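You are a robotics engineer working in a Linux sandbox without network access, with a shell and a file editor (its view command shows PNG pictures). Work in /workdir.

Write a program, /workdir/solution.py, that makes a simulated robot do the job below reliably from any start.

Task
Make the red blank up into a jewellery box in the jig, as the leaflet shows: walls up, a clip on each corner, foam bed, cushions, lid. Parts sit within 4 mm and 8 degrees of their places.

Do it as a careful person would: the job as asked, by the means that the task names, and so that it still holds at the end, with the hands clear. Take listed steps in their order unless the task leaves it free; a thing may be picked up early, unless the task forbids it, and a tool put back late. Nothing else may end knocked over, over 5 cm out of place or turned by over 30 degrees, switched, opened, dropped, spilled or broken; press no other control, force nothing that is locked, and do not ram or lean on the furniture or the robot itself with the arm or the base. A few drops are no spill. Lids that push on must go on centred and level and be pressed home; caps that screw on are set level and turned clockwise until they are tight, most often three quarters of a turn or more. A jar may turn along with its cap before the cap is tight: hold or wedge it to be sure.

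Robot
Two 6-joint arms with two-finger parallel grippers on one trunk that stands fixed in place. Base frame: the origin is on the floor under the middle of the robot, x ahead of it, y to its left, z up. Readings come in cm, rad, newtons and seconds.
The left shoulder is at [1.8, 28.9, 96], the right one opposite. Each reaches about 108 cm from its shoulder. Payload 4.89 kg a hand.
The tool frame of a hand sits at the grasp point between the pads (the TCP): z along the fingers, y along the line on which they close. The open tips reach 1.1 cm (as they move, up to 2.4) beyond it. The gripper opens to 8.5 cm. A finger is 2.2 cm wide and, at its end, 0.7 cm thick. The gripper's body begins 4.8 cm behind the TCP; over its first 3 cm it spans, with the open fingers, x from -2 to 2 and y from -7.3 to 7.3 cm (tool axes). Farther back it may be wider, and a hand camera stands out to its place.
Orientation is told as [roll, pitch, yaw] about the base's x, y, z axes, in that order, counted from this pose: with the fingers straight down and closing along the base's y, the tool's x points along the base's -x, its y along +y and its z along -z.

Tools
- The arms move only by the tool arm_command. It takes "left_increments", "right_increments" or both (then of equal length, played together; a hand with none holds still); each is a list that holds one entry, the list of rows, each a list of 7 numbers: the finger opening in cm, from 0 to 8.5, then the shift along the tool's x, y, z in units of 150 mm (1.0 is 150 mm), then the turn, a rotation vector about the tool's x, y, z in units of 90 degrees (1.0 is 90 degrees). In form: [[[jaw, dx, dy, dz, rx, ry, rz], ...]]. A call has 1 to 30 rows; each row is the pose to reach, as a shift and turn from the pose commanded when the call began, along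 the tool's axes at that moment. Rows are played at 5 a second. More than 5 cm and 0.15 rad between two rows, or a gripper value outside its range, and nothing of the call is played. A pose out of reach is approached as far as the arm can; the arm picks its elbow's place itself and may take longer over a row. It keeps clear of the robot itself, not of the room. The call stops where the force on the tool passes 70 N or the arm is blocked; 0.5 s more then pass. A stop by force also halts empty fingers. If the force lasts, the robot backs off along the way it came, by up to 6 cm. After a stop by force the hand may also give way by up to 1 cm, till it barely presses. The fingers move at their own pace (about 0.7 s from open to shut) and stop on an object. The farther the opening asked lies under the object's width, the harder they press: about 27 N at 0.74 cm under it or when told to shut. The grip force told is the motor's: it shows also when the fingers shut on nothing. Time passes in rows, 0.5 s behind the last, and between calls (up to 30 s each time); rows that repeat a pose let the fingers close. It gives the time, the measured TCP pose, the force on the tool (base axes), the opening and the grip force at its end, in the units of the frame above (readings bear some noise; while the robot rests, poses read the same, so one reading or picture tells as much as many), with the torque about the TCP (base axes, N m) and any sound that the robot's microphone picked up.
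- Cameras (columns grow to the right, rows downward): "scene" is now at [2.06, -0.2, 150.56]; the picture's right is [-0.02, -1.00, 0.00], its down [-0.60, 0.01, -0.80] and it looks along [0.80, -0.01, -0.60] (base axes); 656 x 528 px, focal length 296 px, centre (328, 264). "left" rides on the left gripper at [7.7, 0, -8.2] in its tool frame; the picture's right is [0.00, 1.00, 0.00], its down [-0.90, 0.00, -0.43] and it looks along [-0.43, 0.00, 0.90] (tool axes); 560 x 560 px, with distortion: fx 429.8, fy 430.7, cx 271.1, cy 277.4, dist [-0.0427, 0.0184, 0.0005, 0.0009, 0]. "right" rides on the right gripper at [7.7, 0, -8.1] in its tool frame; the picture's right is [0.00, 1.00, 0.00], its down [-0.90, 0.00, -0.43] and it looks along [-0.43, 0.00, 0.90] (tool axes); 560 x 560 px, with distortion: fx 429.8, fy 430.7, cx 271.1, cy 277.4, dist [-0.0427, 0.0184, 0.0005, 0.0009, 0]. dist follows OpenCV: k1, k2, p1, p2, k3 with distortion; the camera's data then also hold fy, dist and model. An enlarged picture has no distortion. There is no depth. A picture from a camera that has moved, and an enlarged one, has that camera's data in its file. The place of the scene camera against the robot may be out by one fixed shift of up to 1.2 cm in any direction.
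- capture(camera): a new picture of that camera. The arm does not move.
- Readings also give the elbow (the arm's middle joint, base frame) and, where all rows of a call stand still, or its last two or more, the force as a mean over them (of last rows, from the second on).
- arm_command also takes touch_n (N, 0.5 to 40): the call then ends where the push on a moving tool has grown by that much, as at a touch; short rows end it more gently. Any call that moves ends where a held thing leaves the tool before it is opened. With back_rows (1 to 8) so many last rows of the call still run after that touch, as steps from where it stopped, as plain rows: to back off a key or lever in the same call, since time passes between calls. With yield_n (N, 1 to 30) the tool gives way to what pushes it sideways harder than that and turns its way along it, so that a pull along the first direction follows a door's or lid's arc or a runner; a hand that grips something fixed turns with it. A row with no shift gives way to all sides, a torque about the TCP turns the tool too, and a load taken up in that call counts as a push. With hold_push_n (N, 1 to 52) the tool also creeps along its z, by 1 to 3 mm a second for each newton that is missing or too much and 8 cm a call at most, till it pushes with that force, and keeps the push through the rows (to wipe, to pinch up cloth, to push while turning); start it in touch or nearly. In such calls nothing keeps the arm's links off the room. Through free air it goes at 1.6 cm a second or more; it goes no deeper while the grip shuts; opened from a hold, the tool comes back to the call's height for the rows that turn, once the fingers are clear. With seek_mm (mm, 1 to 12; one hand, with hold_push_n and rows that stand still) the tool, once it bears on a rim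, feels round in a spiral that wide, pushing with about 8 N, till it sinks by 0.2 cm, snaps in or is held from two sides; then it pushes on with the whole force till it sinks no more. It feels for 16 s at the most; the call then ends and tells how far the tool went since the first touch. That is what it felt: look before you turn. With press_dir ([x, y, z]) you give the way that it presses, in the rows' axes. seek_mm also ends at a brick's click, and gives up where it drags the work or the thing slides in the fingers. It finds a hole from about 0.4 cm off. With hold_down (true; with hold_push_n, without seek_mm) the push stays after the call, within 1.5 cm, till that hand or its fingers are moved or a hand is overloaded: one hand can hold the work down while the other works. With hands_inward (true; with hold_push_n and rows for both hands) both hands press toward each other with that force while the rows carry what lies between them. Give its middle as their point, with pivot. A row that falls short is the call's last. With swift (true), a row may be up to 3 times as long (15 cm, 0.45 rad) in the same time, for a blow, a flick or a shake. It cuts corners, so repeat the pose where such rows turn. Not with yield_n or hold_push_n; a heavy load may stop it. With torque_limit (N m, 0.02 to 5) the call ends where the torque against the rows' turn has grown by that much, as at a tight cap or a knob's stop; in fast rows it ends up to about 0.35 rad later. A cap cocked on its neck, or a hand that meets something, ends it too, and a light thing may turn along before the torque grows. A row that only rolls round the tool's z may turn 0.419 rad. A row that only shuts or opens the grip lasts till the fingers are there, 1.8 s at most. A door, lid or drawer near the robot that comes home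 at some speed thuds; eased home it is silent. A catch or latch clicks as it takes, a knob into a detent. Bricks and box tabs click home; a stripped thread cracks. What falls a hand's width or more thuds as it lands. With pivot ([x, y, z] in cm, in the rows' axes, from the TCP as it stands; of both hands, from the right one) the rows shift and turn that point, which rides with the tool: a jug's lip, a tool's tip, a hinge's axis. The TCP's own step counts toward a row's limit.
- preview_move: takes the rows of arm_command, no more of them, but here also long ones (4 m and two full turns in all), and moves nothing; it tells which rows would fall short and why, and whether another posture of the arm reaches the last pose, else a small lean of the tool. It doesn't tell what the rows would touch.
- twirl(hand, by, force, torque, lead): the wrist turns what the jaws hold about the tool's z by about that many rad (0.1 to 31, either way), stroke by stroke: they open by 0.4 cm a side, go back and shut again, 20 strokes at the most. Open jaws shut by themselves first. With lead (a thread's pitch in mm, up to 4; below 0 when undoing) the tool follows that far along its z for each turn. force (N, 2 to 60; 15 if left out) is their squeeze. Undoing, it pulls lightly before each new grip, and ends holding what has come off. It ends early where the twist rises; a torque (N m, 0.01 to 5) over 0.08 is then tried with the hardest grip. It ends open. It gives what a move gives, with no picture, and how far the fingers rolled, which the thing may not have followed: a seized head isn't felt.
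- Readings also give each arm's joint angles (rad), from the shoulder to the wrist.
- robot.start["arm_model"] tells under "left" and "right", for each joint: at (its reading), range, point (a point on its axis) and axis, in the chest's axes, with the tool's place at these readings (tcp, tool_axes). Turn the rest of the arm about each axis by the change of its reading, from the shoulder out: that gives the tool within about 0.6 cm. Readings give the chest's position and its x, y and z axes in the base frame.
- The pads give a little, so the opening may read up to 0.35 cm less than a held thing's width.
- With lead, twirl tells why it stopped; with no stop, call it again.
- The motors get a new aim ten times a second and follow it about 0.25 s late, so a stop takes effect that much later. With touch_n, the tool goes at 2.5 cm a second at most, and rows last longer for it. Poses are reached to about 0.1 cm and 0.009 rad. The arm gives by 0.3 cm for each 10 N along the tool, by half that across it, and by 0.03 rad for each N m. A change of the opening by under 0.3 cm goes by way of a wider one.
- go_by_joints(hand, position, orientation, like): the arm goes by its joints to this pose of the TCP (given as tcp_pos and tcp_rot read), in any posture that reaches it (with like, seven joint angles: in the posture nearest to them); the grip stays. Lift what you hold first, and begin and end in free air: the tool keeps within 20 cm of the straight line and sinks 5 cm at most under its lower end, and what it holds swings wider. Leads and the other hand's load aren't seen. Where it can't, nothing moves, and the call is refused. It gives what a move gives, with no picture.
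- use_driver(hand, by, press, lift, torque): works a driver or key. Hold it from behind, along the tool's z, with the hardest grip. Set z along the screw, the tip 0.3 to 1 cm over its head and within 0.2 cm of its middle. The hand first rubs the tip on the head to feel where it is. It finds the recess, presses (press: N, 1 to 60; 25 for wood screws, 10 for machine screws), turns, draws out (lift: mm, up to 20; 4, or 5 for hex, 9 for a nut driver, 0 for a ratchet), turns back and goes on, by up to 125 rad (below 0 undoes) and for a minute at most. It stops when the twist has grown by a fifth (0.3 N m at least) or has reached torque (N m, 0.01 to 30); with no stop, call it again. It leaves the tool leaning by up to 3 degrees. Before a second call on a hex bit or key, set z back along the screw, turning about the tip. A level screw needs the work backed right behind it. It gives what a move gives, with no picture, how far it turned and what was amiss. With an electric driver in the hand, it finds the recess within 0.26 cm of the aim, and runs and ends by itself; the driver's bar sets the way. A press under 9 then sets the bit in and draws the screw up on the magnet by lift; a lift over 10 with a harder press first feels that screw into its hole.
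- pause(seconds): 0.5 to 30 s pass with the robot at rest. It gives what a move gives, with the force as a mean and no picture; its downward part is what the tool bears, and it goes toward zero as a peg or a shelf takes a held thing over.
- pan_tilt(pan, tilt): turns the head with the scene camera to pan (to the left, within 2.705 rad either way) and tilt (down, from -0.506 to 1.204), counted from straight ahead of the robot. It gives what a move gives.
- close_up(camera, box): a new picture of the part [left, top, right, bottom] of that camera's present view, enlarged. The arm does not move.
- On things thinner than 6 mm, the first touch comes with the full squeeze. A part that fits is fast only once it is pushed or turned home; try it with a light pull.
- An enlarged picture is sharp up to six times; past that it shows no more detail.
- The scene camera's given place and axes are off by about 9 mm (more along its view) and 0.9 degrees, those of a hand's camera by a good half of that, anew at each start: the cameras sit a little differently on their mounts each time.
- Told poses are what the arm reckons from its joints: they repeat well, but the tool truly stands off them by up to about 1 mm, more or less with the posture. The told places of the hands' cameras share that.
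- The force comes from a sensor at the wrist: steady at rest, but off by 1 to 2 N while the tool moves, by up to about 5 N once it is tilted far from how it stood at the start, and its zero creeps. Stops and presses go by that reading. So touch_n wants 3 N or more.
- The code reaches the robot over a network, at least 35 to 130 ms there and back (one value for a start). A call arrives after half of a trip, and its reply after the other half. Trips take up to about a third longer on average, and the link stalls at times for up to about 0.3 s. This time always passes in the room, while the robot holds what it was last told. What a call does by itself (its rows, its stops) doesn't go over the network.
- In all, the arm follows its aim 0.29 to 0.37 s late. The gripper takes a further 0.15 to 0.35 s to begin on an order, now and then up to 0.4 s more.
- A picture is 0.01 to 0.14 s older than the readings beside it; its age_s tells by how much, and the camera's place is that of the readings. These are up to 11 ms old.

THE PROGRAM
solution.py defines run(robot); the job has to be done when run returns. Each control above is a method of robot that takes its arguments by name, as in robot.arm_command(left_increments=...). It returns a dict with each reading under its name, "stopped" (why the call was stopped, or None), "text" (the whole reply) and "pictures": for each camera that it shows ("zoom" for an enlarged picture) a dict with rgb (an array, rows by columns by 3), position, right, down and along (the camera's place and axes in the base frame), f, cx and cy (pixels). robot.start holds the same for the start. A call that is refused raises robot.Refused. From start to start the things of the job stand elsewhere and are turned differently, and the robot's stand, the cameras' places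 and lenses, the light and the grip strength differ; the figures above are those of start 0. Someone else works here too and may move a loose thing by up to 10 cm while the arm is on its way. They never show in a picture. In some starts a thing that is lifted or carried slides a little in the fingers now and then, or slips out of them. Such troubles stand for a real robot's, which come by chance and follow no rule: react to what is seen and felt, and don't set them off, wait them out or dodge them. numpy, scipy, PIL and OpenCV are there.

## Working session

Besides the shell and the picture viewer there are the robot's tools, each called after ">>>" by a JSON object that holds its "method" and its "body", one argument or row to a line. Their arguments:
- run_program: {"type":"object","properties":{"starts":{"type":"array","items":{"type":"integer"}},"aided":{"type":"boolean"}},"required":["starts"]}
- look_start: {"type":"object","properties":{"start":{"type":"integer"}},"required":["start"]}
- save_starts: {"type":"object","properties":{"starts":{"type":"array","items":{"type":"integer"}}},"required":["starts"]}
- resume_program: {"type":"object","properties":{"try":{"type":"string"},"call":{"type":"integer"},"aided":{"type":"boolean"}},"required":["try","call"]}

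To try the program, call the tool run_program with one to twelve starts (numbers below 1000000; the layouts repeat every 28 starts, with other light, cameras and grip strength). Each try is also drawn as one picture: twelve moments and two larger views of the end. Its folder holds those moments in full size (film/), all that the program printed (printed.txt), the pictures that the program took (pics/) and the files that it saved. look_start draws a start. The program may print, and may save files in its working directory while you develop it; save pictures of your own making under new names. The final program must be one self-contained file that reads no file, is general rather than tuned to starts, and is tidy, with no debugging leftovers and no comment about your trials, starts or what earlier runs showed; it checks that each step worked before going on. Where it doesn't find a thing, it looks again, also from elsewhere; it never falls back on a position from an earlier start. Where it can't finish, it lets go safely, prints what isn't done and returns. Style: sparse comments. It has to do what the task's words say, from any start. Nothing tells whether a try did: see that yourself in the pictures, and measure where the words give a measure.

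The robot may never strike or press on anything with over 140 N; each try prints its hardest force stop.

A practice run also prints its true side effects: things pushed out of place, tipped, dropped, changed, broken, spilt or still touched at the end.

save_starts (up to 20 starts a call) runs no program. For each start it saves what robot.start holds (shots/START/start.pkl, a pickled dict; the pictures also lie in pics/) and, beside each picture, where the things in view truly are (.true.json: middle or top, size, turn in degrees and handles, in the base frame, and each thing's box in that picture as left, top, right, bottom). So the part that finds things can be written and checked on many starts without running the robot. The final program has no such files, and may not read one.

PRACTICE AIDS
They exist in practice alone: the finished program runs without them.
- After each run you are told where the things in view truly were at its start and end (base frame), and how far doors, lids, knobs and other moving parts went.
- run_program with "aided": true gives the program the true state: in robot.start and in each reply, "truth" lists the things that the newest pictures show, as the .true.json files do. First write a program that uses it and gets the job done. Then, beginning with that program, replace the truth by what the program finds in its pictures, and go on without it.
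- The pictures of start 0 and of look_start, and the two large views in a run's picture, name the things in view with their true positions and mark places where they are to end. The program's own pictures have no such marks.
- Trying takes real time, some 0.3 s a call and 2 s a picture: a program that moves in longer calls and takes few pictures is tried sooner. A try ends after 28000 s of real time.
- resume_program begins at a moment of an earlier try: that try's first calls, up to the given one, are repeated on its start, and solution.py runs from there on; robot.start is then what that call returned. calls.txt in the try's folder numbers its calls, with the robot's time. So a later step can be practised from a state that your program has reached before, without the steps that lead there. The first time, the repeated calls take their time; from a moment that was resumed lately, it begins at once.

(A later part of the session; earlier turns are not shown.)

View /workdir/v/a.png

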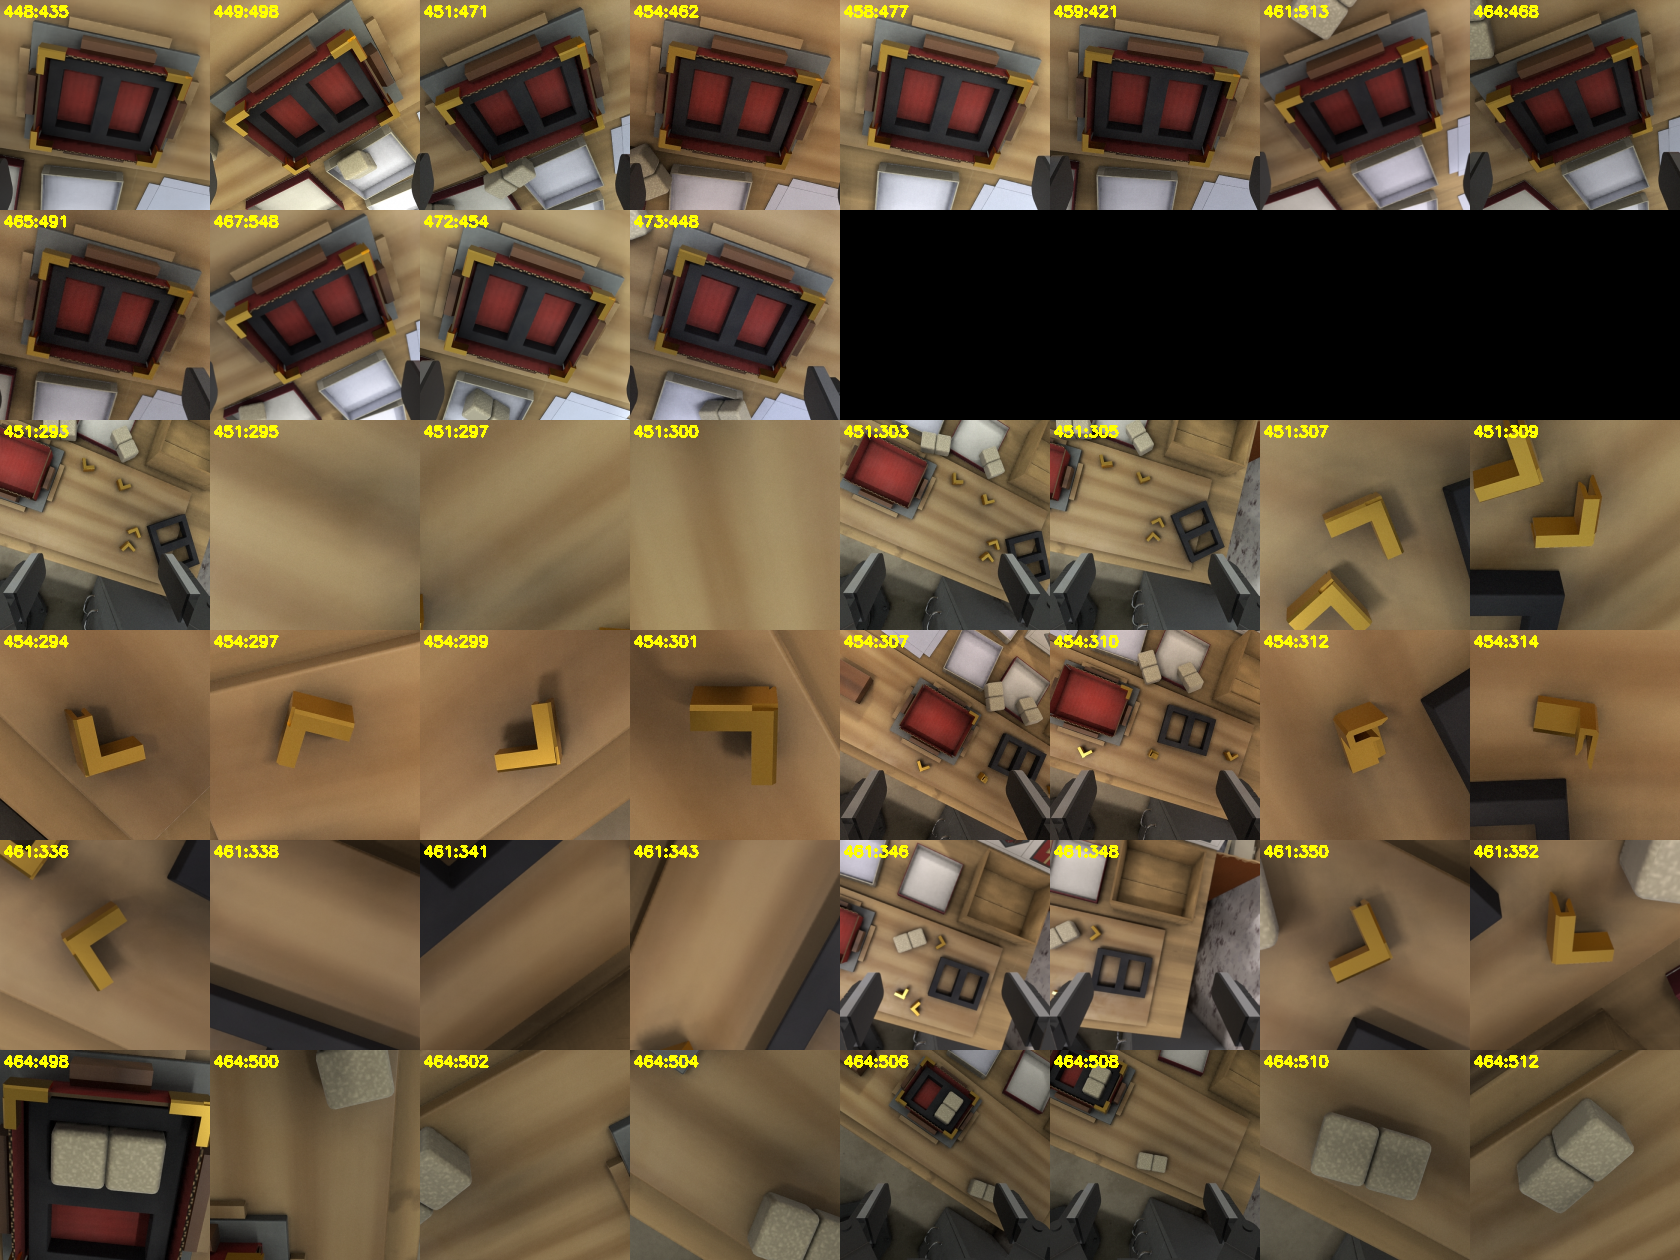

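>>> {"method": "run_program", "body": {
  "starts": [478,480,481,483,485,490,491,494,496,498,499,502]
}}

```text
start 478: the program ran to its end; ended at 1187 s after 511 calls; force stops 0; side effects: none; picture: runs/034_start478/film.png
truly, at the start (base frame, cm): red tray blank middle [79.2, 9.0, 77.1], turned -90.0 degrees; corner clip middle [83.2, -23.0, 75.2], turned -160.0 degrees; corner clip middle [82.0, -30.2, 75.2], turned 90.0 degrees; corner clip middle [69.1, -46.8, 75.2], turned 30.0 degrees; corner clip middle [66.8, -9.8, 74.2], turned 136.0 degrees; foam bed middle [79.5, -47.8, 75.2], turned -158.0 degrees; ring cushion middle [68.9, -21.4, 75.7], turned 78.0 degrees; ring cushion middle [93.6, -22.6, 75.9], turned -70.0 degrees; ribboned lid middle [82.4, 35.9, 75.7], turned -97.0 degrees; red tray blank near wall middle [72.7, 9.0, 77.1], turned to -0.0 degrees (shut 90.0, open 0.0); red tray blank left wall middle [79.2, 17.0, 77.1], turned to -0.0 degrees (shut 90.0, open 0.0); red tray blank right wall middle [79.2, 1.0, 77.1], turned to -0.0 degrees (shut 90.0, open 0.0); red tray blank far wall middle [85.7, 9.0, 77.1], turned to -0.0 degrees (shut 90.0, open 0.0); plywood board middle [79.2, -9.0, 75.0], turned -90.0 degrees
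truly, at the end (base frame, cm): red tray blank middle [81.3, -11.5, 75.3], turned -90.0 degrees; corner clip middle [85.5, -17.3, 77.7], turned -90.0 degrees; ribboned lid middle [81.2, -11.5, 79.0], turned -90.0 degrees; kitchen scale middle [30.0, -72.6, 72.9], turned 180.0 degrees
truly, parts that move: red tray blank near wall turns from 90 (shut) to 0 (open) degrees: -0 at the start, -0 to 89.3 on the way, 85.2 at the end; red tray blank left wall turns from 90 (shut) to 0 (open) degrees: -0 at the start, -0 to 89 on the way, 88.4 at the end; red tray blank right wall turns from 90 (shut) to 0 (open) degrees: -0 at the start, -0 to 89 on the way, 86.2 at the end; red tray blank far wall turns from 90 (shut) to 0 (open) degrees: -0 at the start, -0 to 91.5 on the way, 88.8 at the end; front right blank near short wall turns from 0 (shut) to 90 (open) degrees: 0 at the start, 0 to 0 on the way, 0 at the end; front right blank right long wall turns from 0 (shut) to 90 (open) degrees: 0 at the start, 0 to 0 on the way, 0 at the end; front left blank near short wall turns from 0 (shut) to 90 (open) degrees: 0 at the start, 0 to 0 on the way, 0 at the end; front left blank left long wall turns from 0 (shut) to 90 (open) degrees: 0 at the start, 0 to 0 on the way, 0 at the end
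The box is made up.

start 480: the program ran to its end; ended at 1481 s after 592 calls; force stops 0; side effects: none; picture: runs/034_start480/film.png
truly, at the start (base frame, cm): red tray blank middle [79.2, 19.0, 77.1], turned -90.0 degrees; corner clip middle [88.7, -31.6, 75.2], turned 1.0 degrees; corner clip middle [81.4, -24.8, 75.2], turned 73.0 degrees; corner clip middle [97.7, 5.4, 73.8], turned -75.0 degrees; foam bed middle [75.9, -39.8, 75.2], turned 32.0 degrees; ring cushion middle [88.8, -16.5, 75.7], turned 103.0 degrees; ring cushion middle [70.2, -20.6, 75.7], turned -92.0 degrees; ribboned lid middle [81.5, 44.8, 75.9], turned 133.0 degrees; red tray blank near wall middle [72.7, 19.0, 77.1], turned to -0.0 degrees (shut 90.0, open 0.0); red tray blank left wall middle [79.2, 27.0, 77.1], turned to -0.0 degrees (shut 90.0, open 0.0); red tray blank right wall middle [79.2, 11.0, 77.1], turned to -0.0 degrees (shut 90.0, open 0.0); red tray blank far wall middle [85.7, 19.0, 77.1], turned to -0.0 degrees (shut 90.0, open 0.0)
truly, at the end (base frame, cm): red tray blank middle [81.3, -1.5, 75.3], turned -90.0 degrees; corner clip middle [85.6, -7.3, 77.7], turned -90.0 degrees; ribboned lid middle [81.2, -1.6, 79.0], turned -90.0 degrees; kitchen scale middle [30.0, -62.6, 72.9], turned 180.0 degrees; kitchen scale tare button middle [24.5, -54.0, 73.9], slid to -0.0 (shut 0.0, open 0.2)
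truly, parts that move: red tray blank near wall turns from 90 (shut) to 0 (open) degrees: -0 at the start, -0 to 90.2 on the way, 86.5 at the end; red tray blank left wall turns from 90 (shut) to 0 (open) degrees: -0 at the start, -0 to 89.1 on the way, 88.9 at the end; red tray blank right wall turns from 90 (shut) to 0 (open) degrees: -0 at the start, -0 to 87.6 on the way, 85.9 at the end; red tray blank far wall turns from 90 (shut) to 0 (open) degrees: -0 at the start, -0 to 89.2 on the way, 87.5 at the end; front right blank near short wall turns from 0 (shut) to 90 (open) degrees: 0 at the start, 0 to 0 on the way, 0 at the end; front right blank right long wall turns from 0 (shut) to 90 (open) degrees: 0 at the start, 0 to 0 on the way, 0 at the end; front left blank near short wall turns from 0 (shut) to 90 (open) degrees: 0 at the start, 0 to 0 on the way, 0 at the end; kitchen scale tare button slides from 0 (shut) to 2 (open) mm: -0 at the start, -0 to -0 on the way, -0 at the end
The box is made up.

start 481: the program ran to its end; ended at 1161 s after 488 calls; force stops 1, the hardest at 70 N; side effects: none; picture: runs/034_start481/film.png
truly, at the start (base frame, cm): red tray blank middle [79.2, 14.0, 77.1], turned -90.0 degrees; corner clip middle [87.1, -34.3, 75.2], turned 93.0 degrees; corner clip middle [69.0, -16.1, 75.2], turned -52.0 degrees; corner clip middle [92.4, -18.3, 74.4], turned 124.0 degrees; corner clip middle [71.0, -10.6, 75.2], turned 59.0 degrees; foam bed middle [79.2, -37.5, 75.2], turned -90.0 degrees; ring cushion middle [70.1, -39.1, 75.7], turned -14.0 degrees; ring cushion middle [76.8, -49.6, 74.8], turned 80.0 degrees; ribboned lid middle [74.4, 33.5, 76.1], turned 108.0 degrees; red tray blank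 near wall middle [72.7, 14.0, 77.1], turned to -0.0 degrees (shut 90.0, open 0.0); red tray blank left wall middle [79.2, 22.0, 77.1], turned to -0.0 degrees (shut 90.0, open 0.0); red tray blank right wall middle [79.2, 6.0, 77.1], turned to -0.0 degrees (shut 90.0, open 0.0); red tray blank far wall middle [85.7, 14.0, 77.1], turned to -0.0 degrees (shut 90.0, open 0.0); front left blank near short wall middle [93.5, 25.6, 73.1], turned to 0.0 degrees (shut 0.0, open 90.0); forming jig middle [81.2, -6.5, 75.7], turned -90.0 degrees; plywood board middle [79.2, -4.0, 75.0], turned -90.0 degrees
truly, at the end (base frame, cm): red tray blank middle [81.3, -6.5, 75.3], turned -90.0 degrees; ribboned lid middle [81.2, -6.5, 79.0], turned 90.0 degrees; kitchen scale middle [30.0, -67.6, 72.9], turned 180.0 degrees
truly, parts that move: red tray blank near wall turns from 90 (shut) to 0 (open) degrees: -0 at the start, -0 to 89.4 on the way, 85.5 at the end; red tray blank left wall turns from 90 (shut) to 0 (open) degrees: -0 at the start, -0 to 89.3 on the way, 87.7 at the end; red tray blank right wall turns from 90 (shut) to 0 (open) degrees: -0 at the start, -0 to 88.5 on the way, 87 at the end; red tray blank far wall turns from 90 (shut) to 0 (open) degrees: -0 at the start, -0 to 90 on the way, 88.5 at the end; front left blank near short wall turns from 0 (shut) to 90 (open) degrees: 0 at the start, 0 to 0 on the way, 0 at the end; front right blank near short wall turns from 0 (shut) to 90 (open) degrees: 0 at the start, 0 to 0 on the way, 0 at the end; front right blank right long wall turns from 0 (shut) to 90 (open) degrees: 0 at the start, 0 to 0 on the way, 0 at the end; kitchen scale tare button slides from 0 (shut) to 2 (open) mm: -0 at the start, -0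 to -0 on the way, -0 at the end
The box is made up.

start 483: the program ran to its end; ended at 1184 s after 514 calls; force stops 0; side effects: none; picture: runs/034_start483/film.png
truly, at the start (base frame, cm): red tray blank middle [79.2, 4.0, 77.1], turned -90.0 degrees; corner clip middle [69.3, -51.0, 75.2], turned -63.0 degrees; corner clip middle [93.7, -23.5, 73.8], turned 178.0 degrees; corner clip middle [83.9, -33.9, 75.2], turned -120.0 degrees; corner clip middle [77.8, -28.7, 75.2], turned -160.0 degrees; foam bed middle [79.1, -49.6, 75.2], turned 113.0 degrees; ring cushion middle [95.9, -7.3, 75.0], turned 90.0 degrees; ring cushion middle [94.9, -37.7, 75.6], turned -132.0 degrees; ribboned lid middle [75.4, 25.8, 76.1], turned -111.0 degrees; forming jig middle [81.2, -16.5, 75.7], turned -90.0 degrees; plywood board middle [79.2, -14.0, 75.0], turned -90.0 degrees; red tray blank left wall middle [79.2, 12.0, 77.1], turned to -0.0 degrees (shut 90.0, open 0.0); red tray blank near wall middle [72.7, 4.0, 77.1], turned to -0.0 degrees (shut 90.0, open 0.0); red tray blank right wall middle [79.2, -4.0, 77.1], turned to -0.0 degrees (shut 90.0, open 0.0)
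truly, at the end (base frame, cm): red tray blank middle [81.3, -16.5, 75.3], turned -90.0 degrees; ribboned lid middle [81.2, -16.5, 79.0], turned -90.0 degrees
truly, parts that move: red tray blank left wall turns from 90 (shut) to 0 (open) degrees: -0 at the start, -0 to 89.8 on the way, 88.1 at the end; red tray blank near wall turns from 90 (shut) to 0 (open) degrees: -0 at the start, -0 to 90 on the way, 86.3 at the end; red tray blank right wall turns from 90 (shut) to 0 (open) degrees: -0 at the start, -0 to 88.7 on the way, 86.8 at the end; red tray blank far wall turns from 90 (shut) to 0 (open) degrees: -0 at the start, -0 to 90.1 on the way, 87.7 at the end; front right blank near short wall turns from 0 (shut) to 90 (open) degrees: 0 at the start, 0 to 0 on the way, 0 at the end; front right blank right long wall turns from 0 (shut) to 90 (open) degrees: -0 at the start, -0 to -0 on the way, 0 at the end; front left blank near short wall turns from 0 (shut) to 90 (open) degrees: 0 at the start, 0 to 0 on the way, 0 at the end; front left blank left long wall turns from 0 (shut) to 90 (open) degrees: 0 at the start, 0 to 0 on the way, 0 at the end
The box is made up.

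start 485: the program ran to its end; ended at 1111 s after 476 calls; force stops 0; side effects: none; picture: runs/034_start485/film.png
truly, at the start (base frame, cm): red tray blank middle [84.2, 14.0, 77.1], turned -90.0 degrees; corner clip middle [76.9, -30.7, 75.2], turned -164.0 degrees; corner clip middle [71.4, -21.5, 73.8], turned 171.0 degrees; corner clip middle [75.1, 5.5, 75.2], turned 151.0 degrees; corner clip middle [87.1, -27.0, 75.2], turned 30.0 degrees; foam bed middle [87.9, -36.7, 75.2], turned -18.0 degrees; ring cushion middle [102.5, -23.9, 75.2], turned -150.0 degrees; ring cushion middle [74.3, -39.0, 75.7], turned -140.0 degrees; ribboned lid middle [79.9, 37.0, 76.0], turned -21.0 degrees; forming jig middle [86.2, -6.5, 75.7], turned -90.0 degrees; red tray blank near wall middle [77.7, 14.0, 77.1], turned to -0.0 degrees (shut 90.0, open 0.0); plywood board middle [84.2, -4.0, 75.0], turned -90.0 degrees; red tray blank left wall middle [84.2, 22.0, 77.1], turned to -0.0 degrees (shut 90.0, open 0.0); red tray blank right wall middle [84.2, 6.0, 77.1], turned to -0.0 degrees (shut 90.0, open 0.0)
truly, at the end (base frame, cm): red tray blank middle [86.3, -6.5, 75.3], turned -90.0 degrees; corner clip middle [81.9, -0.7, 77.7], turned 90.0 degrees; ribboned lid middle [86.2, -6.5, 79.0], turned 90.0 degrees; kitchen scale tare button middle [29.5, -59.0, 73.9], slid to -0.0 (shut 0.0, open 0.2); kitchen scale middle [35.0, -67.6, 72.9], turned 180.0 degrees
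truly, parts that move: red tray blank near wall turns from 90 (shut) to 0 (open) degrees: -0 at the start, -0 to 90.1 on the way, 86.1 at the end; red tray blank left wall turns from 90 (shut) to 0 (open) degrees: -0 at the start, -0 to 88.8 on the way, 87.7 at the end; red tray blank right wall turns from 90 (shut) to 0 (open) degrees: -0 at the start, -0 to 89.8 on the way, 86.9 at the end; red tray blank far wall turns from 90 (shut) to 0 (open) degrees: -0 at the start, -0 to 90.4 on the way, 87.7 at the end; front right blank near short wall turns from 0 (shut) to 90 (open) degrees: 0 at the start, 0 to 0 on the way, 0 at the end; front right blank right long wall turns from 0 (shut) to 90 (open) degrees: 0 at the start, 0 to 0 on the way, 0 at the end; front left blank near short wall turns from 0 (shut) to 90 (open) degrees: 0 at the start, 0 to 0 on the way, 0 at the end; front left blank left long wall turns from 0 (shut) to 90 (open) degrees: 0 at the start, 0 to 0 on the way, 0 at the end
The box is made up.

start 490: the program ran to its end; ended at 1154 s after 490 calls; force stops 1, the hardest at 70 N; side effects: none; picture: runs/034_start490/film.png
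truly, at the start (base frame, cm): red tray blank middle [79.2, 9.0, 77.1], turned -90.0 degrees; corner clip middle [78.2, -41.0, 75.2], turned -92.0 degrees; corner clip middle [66.6, -9.9, 73.8], turned 127.0 degrees; corner clip middle [90.6, -34.3, 75.2], turned 91.0 degrees; corner clip middle [86.2, -22.9, 75.2], turned 163.0 degrees; foam bed middle [81.6, -52.3, 74.9], turned -52.0 degrees; ring cushion middle [93.2, -17.3, 76.1], turned -107.0 degrees; ring cushion middle [84.6, -29.7, 75.7], turned 8.0 degrees; ribboned lid middle [88.3, 28.1, 75.9], turned 156.0 degrees; red tray blank near wall middle [72.7, 9.0, 77.1], turned to -0.0 degrees (shut 90.0, open 0.0); red tray blank left wall middle [79.2, 17.0, 77.1], turned to -0.0 degrees (shut 90.0, open 0.0); red tray blank far wall middle [85.7, 9.0, 77.1], turned to -0.0 degrees (shut 90.0, open 0.0); red tray blank right wall middle [79.2, 1.0, 77.1], turned to -0.0 degrees (shut 90.0, open 0.0); forming jig middle [81.2, -11.5, 75.7], turned -90.0 degrees; plywood board middle [79.2, -9.0, 75.0], turned -90.0 degrees; front left blank near short wall middle [93.5, 20.6, 73.1], turned to 0.0 degrees (shut 0.0, open 90.0)
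truly, at the end (base frame, cm): red tray blank middle [81.3, -11.5, 75.3], turned -90.0 degrees; ribboned lid middle [81.3, -11.6, 79.0], turned 90.0 degrees; kitchen scale middle [30.0, -72.6, 72.9], turned 180.0 degrees
truly, parts that move: red tray blank near wall turns from 90 (shut) to 0 (open) degrees: -0 at the start, -0 to 89.6 on the way, 87 at the end; red tray blank left wall turns from 90 (shut) to 0 (open) degrees: -0 at the start, -0 to 89.2 on the way, 88.8 at the end; red tray blank far wall turns from 90 (shut) to 0 (open) degrees: -0 at the start, -1.4 to 90.6 on the way, 87 at the end; red tray blank right wall turns from 90 (shut) to 0 (open) degrees: -0 at the start, -0 to 90.5 on the way, 86 at the end; front left blank near short wall turns from 0 (shut) to 90 (open) degrees: 0 at the start, 0 to 0 on the way, 0 at the end; front right blank near short wall turns from 0 (shut) to 90 (open) degrees: 0 at the start, 0 to 0 on the way, 0 at the end; front right blank right long wall turns from 0 (shut) to 90 (open) degrees: 0 at the start, 0 to 0 on the way, 0 at the end; front left blank left long wall turns from 0 (shut) to 90 (open) degrees: 0 at the start, 0 to 0 on the way, 0 at the end
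The box is made up.

start 491: the program ran to its end; ended at 1190 s after 492 calls; force stops 0; side effects: none; picture: runs/034_start491/film.png
truly, at the start (base frame, cm): red tray blank middle [84.2, 19.0, 77.1], turned -90.0 degrees; corner clip middle [85.9, -30.0, 75.2], turned -74.0 degrees; corner clip middle [79.3, -30.0, 75.2], turned -8.0 degrees; corner clip middle [73.4, 1.4, 75.2], turned 140.0 degrees; corner clip middle [98.5, -19.2, 74.7], turned -9.0 degrees; foam bed middle [81.9, -41.1, 75.1], turned -115.0 degrees; ring cushion middle [79.0, -17.3, 75.7], turned 72.0 degrees; ring cushion middle [92.4, -29.7, 75.7], turned 88.0 degrees; ribboned lid middle [80.8, 43.6, 76.0], turned 112.0 degrees; red tray blank near wall middle [77.7, 19.0, 77.1], turned to -0.0 degrees (shut 90.0, open 0.0); red tray blank left wall middle [84.2, 27.0, 77.1], turned to -0.0 degrees (shut 90.0, open 0.0)
truly, at the end (base frame, cm): red tray blank middle [86.3, -1.5, 75.3], turned -90.0 degrees; corner clip middle [90.5, -7.3, 77.7], turned -90.0 degrees; ribboned lid middle [86.2, -1.5, 79.0], turned -90.0 degrees; kitchen scale tare button middle [29.5, -54.0, 73.9], slid to -0.0 (shut 0.0, open 0.2); kitchen scale middle [35.0, -62.6, 72.9], turned 180.0 degrees
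truly, parts that move: red tray blank near wall turns from 90 (shut) to 0 (open) degrees: -0 at the start, -0 to 89.4 on the way, 86.3 at the end; red tray blank left wall turns from 90 (shut) to 0 (open) degrees: -0 at the start, -0 to 88.8 on the way, 88.2 at the end; red tray blank right wall turns from 90 (shut) to 0 (open) degrees: -0 at the start, -0 to 89.2 on the way, 86.3 at the end; red tray blank far wall turns from 90 (shut) to 0 (open) degrees: -0 at the start, -0 to 88.3 on the way, 87.5 at the end; front right blank near short wall turns from 0 (shut) to 90 (open) degrees: 0 at the start, 0 to 0 on the way, 0 at the end; front right blank right long wall turns from 0 (shut) to 90 (open) degrees: 0 at the start, 0 to 0 on the way, 0 at the end; kitchen scale tare button slides from 0 (shut) to 2 (open) mm: -0 at the start, -0 to -0 on the way, -0 at the end; front left blank near short wall turns from 0 (shut) to 90 (open) degrees: 0 at the start, 0 to 0 on the way, 0 at the end
The box is made up.

start 494: the program ran to its end; ended at 1023 s after 449 calls; force stops 0; side effects: none; picture: runs/034_start494/film.png
truly, at the start (base frame, cm): red tray blank middle [84.2, 9.0, 77.1], turned -90.0 degrees; corner clip middle [100.2, -25.0, 74.0], turned 180.0 degrees; corner clip middle [76.8, -29.1, 75.2], turned -42.0 degrees; corner clip middle [76.6, 0.2, 75.2], turned -114.0 degrees; corner clip middle [76.3, -38.7, 75.2], turned 8.0 degrees; foam bed middle [88.7, -51.4, 75.1], turned 114.0 degrees; ring cushion middle [98.5, -33.7, 75.7], turned 52.0 degrees; ring cushion middle [98.3, -18.4, 75.9], turned -121.0 degrees; ribboned lid middle [78.8, 34.0, 76.0], turned 120.0 degrees; red tray blank near wall middle [77.7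, 9.0, 77.1], turned to -0.0 degrees (shut 90.0, open 0.0); red tray blank left wall middle [84.2, 17.0, 77.1], turned to -0.0 degrees (shut 90.0, open 0.0); red tray blank right wall middle [84.2, 1.0, 77.1], turned to -0.0 degrees (shut 90.0, open 0.0)
truly, at the end (base frame, cm): red tray blank middle [86.3, -11.5, 75.3], turned -90.0 degrees; ribboned lid middle [86.2, -11.5, 79.0], turned 90.0 degrees; kitchen scale tare button middle [29.5, -64.0, 73.9], slid to -0.0 (shut 0.0, open 0.2); kitchen scale middle [35.0, -72.6, 72.9], turned 180.0 degrees
truly, parts that move: red tray blank near wall turns from 90 (shut) to 0 (open) degrees: -0 at the start, -0 to 90.7 on the way, 85.3 at the end; red tray blank left wall turns from 90 (shut) to 0 (open) degrees: -0 at the start, -0 to 92.6 on the way, 89 at the end; red tray blank right wall turns from 90 (shut) to 0 (open) degrees: -0 at the start, -0 to 88.5 on the way, 85.8 at the end; red tray blank far wall turns from 90 (shut) to 0 (open) degrees: -0 at the start, -0 to 90.4 on the way, 88.7 at the end; front right blank near short wall turns from 0 (shut) to 90 (open) degrees: 0 at the start, 0 to 0 on the way, 0 at the end; front right blank right long wall turns from 0 (shut) to 90 (open) degrees: 0 at the start, 0 to 0 on the way, 0 at the end; front left blank near short wall turns from 0 (shut) to 90 (open) degrees: 0 at the start, 0 to 0 on the way, 0 at the end; kitchen scale tare button slides from 0 (shut) to 2 (open) mm: -0 at the start, -0 to -0 on the way, -0 at the end
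The box is made up.

start 496: the program ran to its end; ended at 1035 s after 441 calls; force stops 0; side effects: none; picture: runs/034_start496/film.png
truly, at the start (base frame, cm): red tray blank middle [74.2, 9.0, 77.1], turned -90.0 degrees; corner clip middle [66.6, -9.4, 75.2], turned -128.0 degrees; corner clip middle [77.2, -22.4, 75.2], turned 2.0 degrees; corner clip middle [63.0, -39.2, 75.2], turned -47.0 degrees; corner clip middle [61.4, -22.0, 73.8], turned 5.0 degrees; foam bed middle [76.5, -50.2, 75.2], turned 140.0 degrees; ring cushion middle [90.6, -32.3, 75.7], turned -72.0 degrees; ring cushion middle [88.2, -12.4, 76.1], turned -74.0 degrees; ribboned lid middle [70.9, 30.4, 76.1], turned -28.0 degrees; red tray blank near wall middle [67.7, 9.0, 77.1], turned to -0.0 degrees (shut 90.0, open 0.0); red tray blank left wall middle [74.2, 17.0, 77.1], turned to -0.0 degrees (shut 90.0, open 0.0); red tray blank right wall middle [74.2, 1.0, 77.1], turned to -0.0 degrees (shut 90.0, open 0.0); red tray blank far wall middle [80.7, 9.0, 77.1], turned to -0.0 degrees (shut 90.0, open 0.0); small packing box middle [95.5, -46.0, 76.5], turned -90.0 degrees; forming jig middle [76.2, -11.5, 75.7], turned -90.0 degrees; maroon box lid middle [94.6, -28.7, 73.8], turned -96.0 degrees
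truly, at the end (base frame, cm): red tray blank middle [76.3, -11.5, 75.3], turned -90.0 degrees; ribboned lid middle [76.2, -11.5, 79.0], turned -90.0 degrees
truly, parts that move: red tray blank near wall turns from 90 (shut) to 0 (open) degrees: -0 at the start, -0 to 90 on the way, 85.5 at the end; red tray blank left wall turns from 90 (shut) to 0 (open) degrees: -0 at the start, -0 to 89.1 on the way, 86.9 at the end; red tray blank right wall turns from 90 (shut) to 0 (open) degrees: -0 at the start, -0 to 88.6 on the way, 87.9 at the end; red tray blank far wall turns from 90 (shut) to 0 (open) degrees: -0 at the start, -0 to 89.8 on the way, 88.5 at the end; front right blank near short wall turns from 0 (shut) to 90 (open) degrees: 0 at the start, 0 to 0 on the way, 0 at the end; front right blank right long wall turns from 0 (shut) to 90 (open) degrees: 0 at the start, 0 to 0 on the way, 0 at the end; front left blank near short wall turns from 0 (shut) to 90 (open) degrees: 0 at the start, 0 to 0 on the way, 0 at the end; front left blank left long wall turns from 0 (shut) to 90 (open) degrees: 0 at the start, 0 to 0 on the way, 0 at the end
The box is made up.

start 498: the program ran to its end; ended at 1162 s after 493 calls; force stops 0; side effects: none; picture: runs/034_start498/film.png
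truly, at the start (base frame, cm): red tray blank middle [84.2, 9.0, 77.1], turned -90.0 degrees; corner clip middle [74.9, -23.9, 75.2], turned -87.0 degrees; corner clip middle [103.9, -26.8, 74.4], turned -53.0 degrees; corner clip middle [92.3, -45.8, 75.2], turned 51.0 degrees; corner clip middle [93.4, -22.8, 75.2], turned -163.0 degrees; foam bed middle [79.7, -44.0, 75.2], turned 51.0 degrees; ring cushion middle [73.0, -18.0, 75.7], turned -4.0 degrees; ring cushion middle [82.1, -32.9, 75.7], turned 86.0 degrees; ribboned lid middle [86.2, 30.1, 76.1], turned 129.0 degrees; red tray blank near wall middle [77.7, 9.0, 77.1], turned to -0.0 degrees (shut 90.0, open 0.0); red tray blank left wall middle [84.2, 17.0, 77.1], turned to -0.0 degrees (shut 90.0, open 0.0); red tray blank right wall middle [84.2, 1.0, 77.1], turned to -0.0 degrees (shut 90.0, open 0.0); red tray blank far wall middle [90.7, 9.0, 77.1], turned to -0.0 degrees (shut 90.0, open 0.0); forming jig middle [86.2, -11.5, 75.7], turned -90.0 degrees; plywood board middle [84.2, -9.0, 75.0], turned -90.0 degrees; front left blank near short wall middle [98.5, 20.6, 73.1], turned to 0.0 degrees (shut 0.0, open 90.0)
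truly, at the end (base frame, cm): red tray blank middle [86.3, -11.5, 75.3], turned -90.0 degrees; ribboned lid middle [86.2, -11.5, 79.0], turned -90.0 degrees; kitchen scale tare button middle [29.5, -64.0, 73.9], slid to -0.0 (shut 0.0, open 0.2); kitchen scale middle [35.0, -72.6, 72.9], turned 180.0 degrees
truly, parts that move: red tray blank near wall turns from 90 (shut) to 0 (open) degrees: -0 at the start, -0 to 88.9 on the way, 86 at the end; red tray blank left wall turns from 90 (shut) to 0 (open) degrees: -0 at the start, -0 to 88 on the way, 86.6 at the end; red tray blank right wall turns from 90 (shut) to 0 (open) degrees: -0 at the start, -0 to 89.3 on the way, 88.2 at the end; red tray blank far wall turns from 90 (shut) to 0 (open) degrees: -0 at the start, -0 to 90.2 on the way, 87.8 at the end; front left blank near short wall turns from 0 (shut) to 90 (open) degrees: 0 at the start, 0 to 0 on the way, 0 at the end; front right blank near short wall turns from 0 (shut) to 90 (open) degrees: 0 at the start, 0 to 0 on the way, 0 at the end; front right blank right long wall turns from 0 (shut) to 90 (open) degrees: 0 at the start, 0 to 0 on the way, 0 at the end; front left blank left long wall turns from 0 (shut) to 90 (open) degrees: 0 at the start, 0 to 0 on the way, 0 at the end
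The box is made up.

start 499: the program ran to its end; ended at 1154 s after 496 calls; force stops 0; side effects: none; picture: runs/034_start499/film.png
truly, at the start (base frame, cm): red tray blank middle [84.2, 19.0, 77.1], turned -90.0 degrees; corner clip middle [84.2, -16.9, 75.2], turned 97.0 degrees; corner clip middle [88.0, -23.6, 75.2], turned -98.0 degrees; corner clip middle [75.8, -1.7, 75.2], turned -56.0 degrees; corner clip middle [86.3, -42.2, 73.8], turned 152.0 degrees; foam bed middle [84.2, -32.5, 75.2], turned -90.0 degrees; ring cushion middle [74.2, -9.0, 75.7], turned 178.0 degrees; ring cushion middle [98.6, -6.3, 76.1], turned -28.0 degrees; ribboned lid middle [83.6, 44.6, 75.9], turned 105.0 degrees; red tray blank near wall middle [77.7, 19.0, 77.1], turned to -0.0 degrees (shut 90.0, open 0.0); red tray blank left wall middle [84.2, 27.0, 77.1], turned to -0.0 degrees (shut 90.0, open 0.0); red tray blank right wall middle [84.2, 11.0, 77.1], turned to -0.0 degrees (shut 90.0, open 0.0); red tray blank far wall middle [90.7, 19.0, 77.1], turned to -0.0 degrees (shut 90.0, open 0.0); plywood board middle [84.2, 1.0, 75.0], turned -90.0 degrees; kitchen scale tare button middle [29.5, -54.0, 73.9], slid to -0.0 (shut 0.0, open 0.2); front left blank near short wall middle [98.5, 30.6, 73.1], turned to 0.0 degrees (shut 0.0, open 90.0)
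truly, at the end (base frame, cm): red tray blank middle [86.3, -1.5, 75.3], turned -90.0 degrees; ring cushion middle [86.0, 1.2, 76.7], turned -89.0 degrees; ribboned lid middle [86.2, -1.5, 79.0], turned 90.0 degrees; kitchen scale tare button middle [29.5, -54.0, 73.9], slid to -0.0 (shut 0.0, open 0.2); kitchen scale middle [35.0, -62.6, 72.9], turned 180.0 degrees
truly, parts that move: red tray blank near wall turns from 90 (shut) to 0 (open) degrees: -0 at the start, -0 to 90.3 on the way, 85.9 at the end; red tray blank left wall turns from 90 (shut) to 0 (open) degrees: -0 at the start, -0 to 89.7 on the way, 88.4 at the end; red tray blank right wall turns from 90 (shut) to 0 (open) degrees: -0 at the start, -0 to 90.6 on the way, 86.5 at the end; red tray blank far wall turns from 90 (shut) to 0 (open) degrees: -0 at the start, -0 to 90.3 on the way, 88.2 at the end; kitchen scale tare button slides from 0 (shut) to 2 (open) mm: -0 at the start, -0 to -0 on the way, -0 at the end; front left blank near short wall turns from 0 (shut) to 90 (open) degrees: 0 at the start, 0 to 0 on the way, 0 at the end; front right blank near short wall turns from 0 (shut) to 90 (open) degrees: 0 at the start, 0 to 0 on the way, 0 at the end; front right blank right long wall turns from 0 (shut) to 90 (open) degrees: 0 at the start, 0 to 0 on the way, 0 at the end
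The box is made up.

start 502: the program ran to its end; ended at 1219 s after 512 calls; force stops 0; side effects: none; picture: runs/034_start502/film.png
truly, at the start (base frame, cm): red tray blank middle [79.2, 14.0, 77.1], turned -90.0 degrees; corner clip middle [68.6, -16.0, 75.2], turned 162.0 degrees; corner clip middle [83.0, -18.7, 75.2], turned -136.0 degrees; corner clip middle [76.3, -23.9, 75.2], turned -98.0 degrees; corner clip middle [67.8, -8.9, 74.1], turned -4.0 degrees; foam bed middle [76.6, -46.3, 75.1], turned 63.0 degrees; ring cushion middle [94.8, -11.3, 76.1], turned -180.0 degrees; ring cushion middle [93.8, -24.5, 75.8], turned -70.0 degrees; ribboned lid middle [84.6, 32.6, 76.1], turned 85.0 degrees; red tray blank near wall middle [72.7, 14.0, 77.1], turned to -0.0 degrees (shut 90.0, open 0.0); red tray blank left wall middle [79.2, 22.0, 77.1], turned to -0.0 degrees (shut 90.0, open 0.0); red tray blank far wall middle [85.7, 14.0, 77.1], turned to -0.0 degrees (shut 90.0, open 0.0); red tray blank right wall middle [79.2, 6.0, 77.1], turned to -0.0 degrees (shut 90.0, open 0.0); front left blank near short wall middle [93.5, 25.6, 73.1], turned to 0.0 degrees (shut 0.0, open 90.0); plywood board middle [79.2, -4.0, 75.0], turned -90.0 degrees; front right blank near short wall middle [93.5, 9.4, 73.1], turned to 0.0 degrees (shut 0.0, open 90.0)
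truly, at the end (base frame, cm): red tray blank middle [81.3, -6.5, 75.3], turned -90.0 degrees; ring cushion middle [81.1, -9.5, 76.7], turned 89.0 degrees; ribboned lid middle [81.2, -6.6, 79.0], turned -90.0 degrees; kitchen scale tare button middle [24.5, -59.0, 73.9], slid to -0.0 (shut 0.0, open 0.2); kitchen scale middle [30.0, -67.6, 72.9], turned 180.0 degrees
truly, parts that move: red tray blank near wall turns from 90 (shut) to 0 (open) degrees: -0 at the start, -0 to 90.4 on the way, 85.8 at the end; red tray blank left wall turns from 90 (shut) to 0 (open) degrees: -0 at the start, -0 to 89.9 on the way, 88.4 at the end; red tray blank far wall turns from 90 (shut) to 0 (open) degrees: -0 at the start, -0 to 90.6 on the way, 88 at the end; red tray blank right wall turns from 90 (shut) to 0 (open) degrees: -0 at the start, -0 to 87.4 on the way, 86.3 at the end; front left blank near short wall turns from 0 (shut) to 90 (open) degrees: 0 at the start, 0 to 0 on the way, 0 at the end; front right blank near short wall turns from 0 (shut) to 90 (open) degrees: 0 at the start, 0 to 0 on the way, 0 at the end; front right blank right long wall turns from 0 (shut) to 90 (open) degrees: 0 at the start, 0 to 0 on the way, 0 at the end; kitchen scale tare button slides from 0 (shut) to 2 (open) mm: -0 at the start, -0 to -0 on the way, -0 at the end
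The box is made up.
```

```bash
cd /workdir/dev; python3 t99.py 034; cp /workdir/v/a.png /workdir/v/b.png; md5sum /workdir/solution.py /workdir/runs/034_start502/solution.py
```

```text
034_start478 515 563 searches after (picture, its range, first wide one): [(323, 21, 325)]
034_start480 597 646 searches after (picture, its range, first wide one): []
034_start481 488 538 searches after (picture, its range, first wide one): []
034_start483 527 564 searches after (picture, its range, first wide one): []
034_start485 478 527 searches after (picture, its range, first wide one): []
034_start490 488 540 searches after (picture, its range, first wide one): []
034_start491 494 543 searches after (picture, its range, first wide one): []
034_start494 447 497 searches after (picture, its range, first wide one): []
034_start496 440 490 searches after (picture, its range, first wide one): []
034_start498 494 543 searches after (picture, its range, first wide one): []
034_start499 501 549 searches after (picture, its range, first wide one): []
034_start502 515 564 searches after (picture, its range, first wide one): []
c167ae0780a1faf43db956b0790f9d39  /workdir/solution.py
c167ae0780a1faf43db956b0790f9d39  /workdir/runs/034_start502/solution.py
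```

View /workdir/v/b.png

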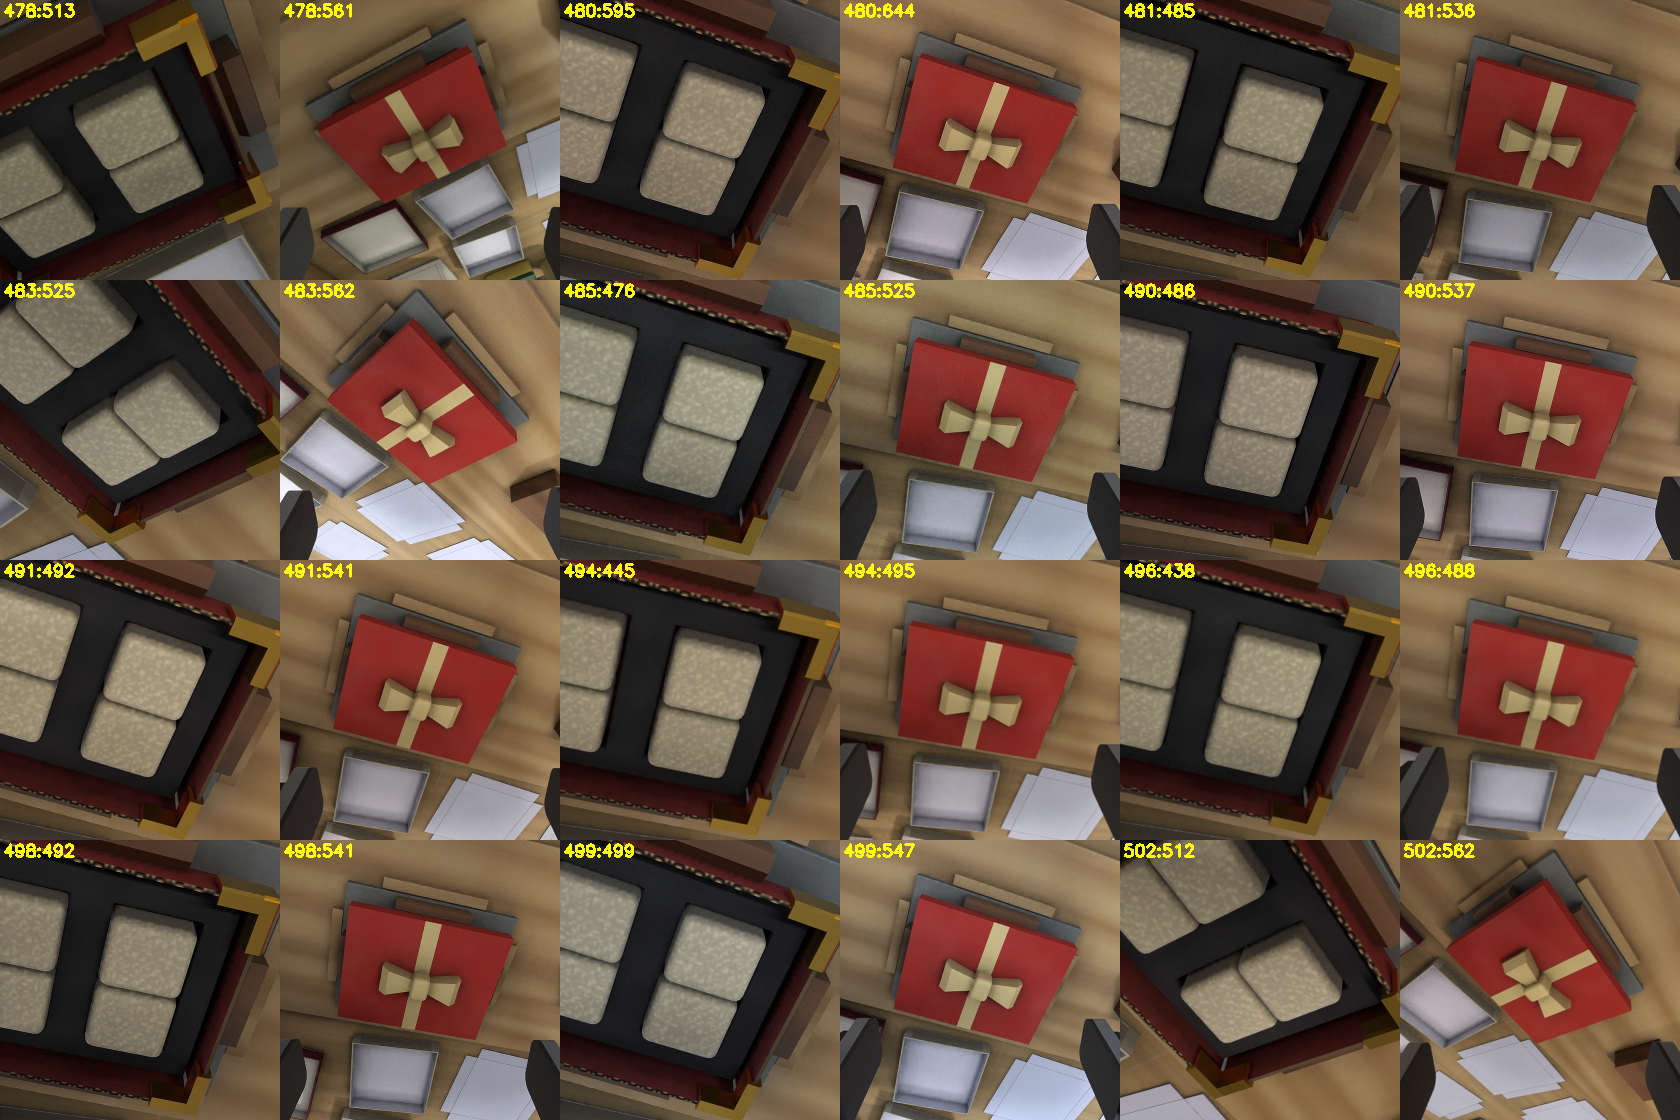

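```bash
cd /workdir/dev; python3 t100.py 034 478:323; cp /workdir/v/a.png /workdir/v/c.png; grep -n "^import\|^from" /workdir/solution.py; tail -22 /workdir/solution.py
```

```text
6:import itertools
7:from collections import namedtuple
8:from functools import lru_cache
9:from math import acos, asin, atan2, cos, hypot, pi, radians, sin, sqrt
11:import cv2
12:import numpy as np
13:from scipy.spatial import ConvexHull, cKDTree
14:from scipy.spatial.transform import Rotation
        return done

    def fit_lid(self):
        recipe = Recipe(LID, handle_grasps(EY, 2.0, 2.2, 1.6, 0.8), [])
        self.assemble(recipe, [self.middle(FLOOR + 3.33, s * pi / 2) for s in (1, -1)], self.close_box)


def run(robot):
    job = Job(robot)
    steps = [('walls', job.raise_walls), ('clips', job.fit_clips), ('foam bed', job.fit_bed),
             ('cushions', job.fit_cushions), ('lid', job.fit_lid)]
    try:
        job.find_jig()
        job.survey()
        job.lay_out_clips()
        while steps:
            steps[0][1]()
            steps.pop(0)
        print('The box is made up.')
    except Exception as trouble:
        print(f'Stopped: {trouble}. Not done: {", ".join(name for name, _ in steps)}.')
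    job.clear_hands()
```

View /workdir/v/c.png

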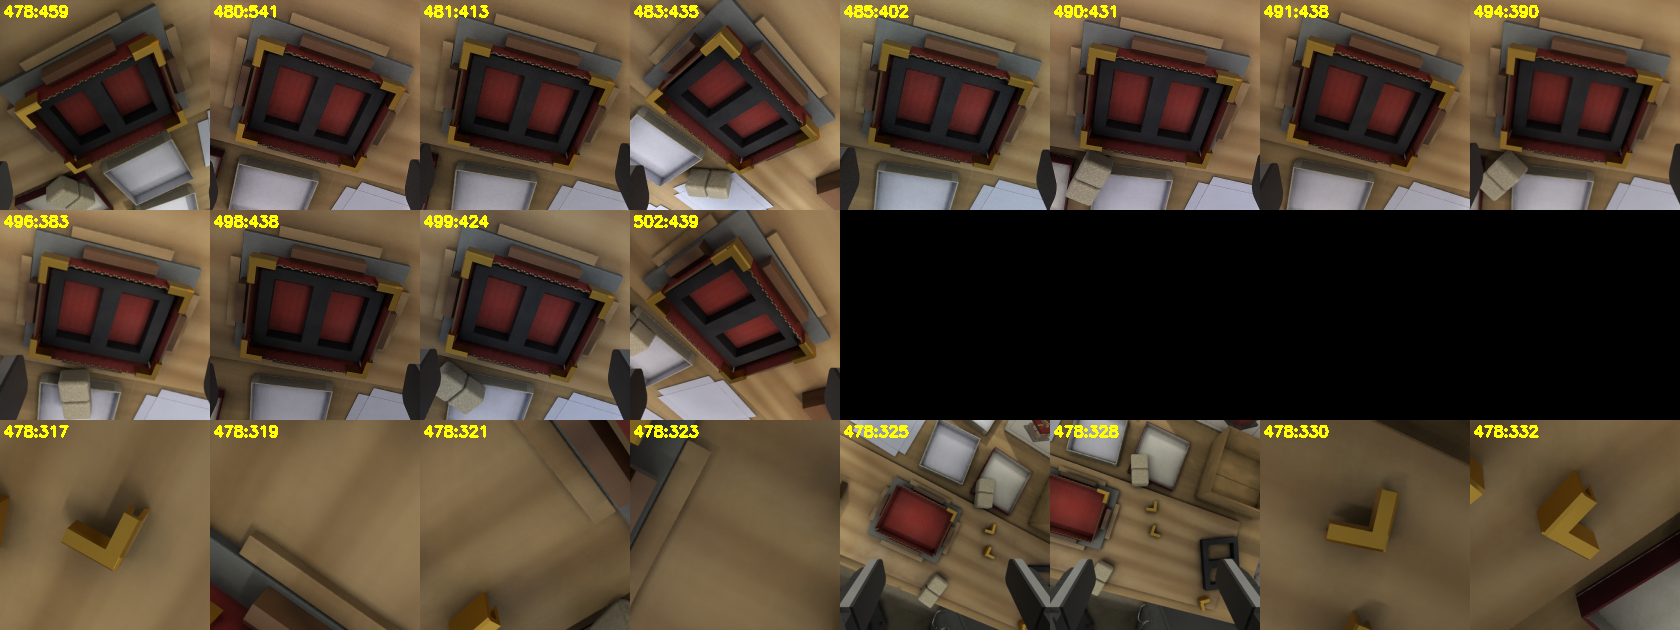

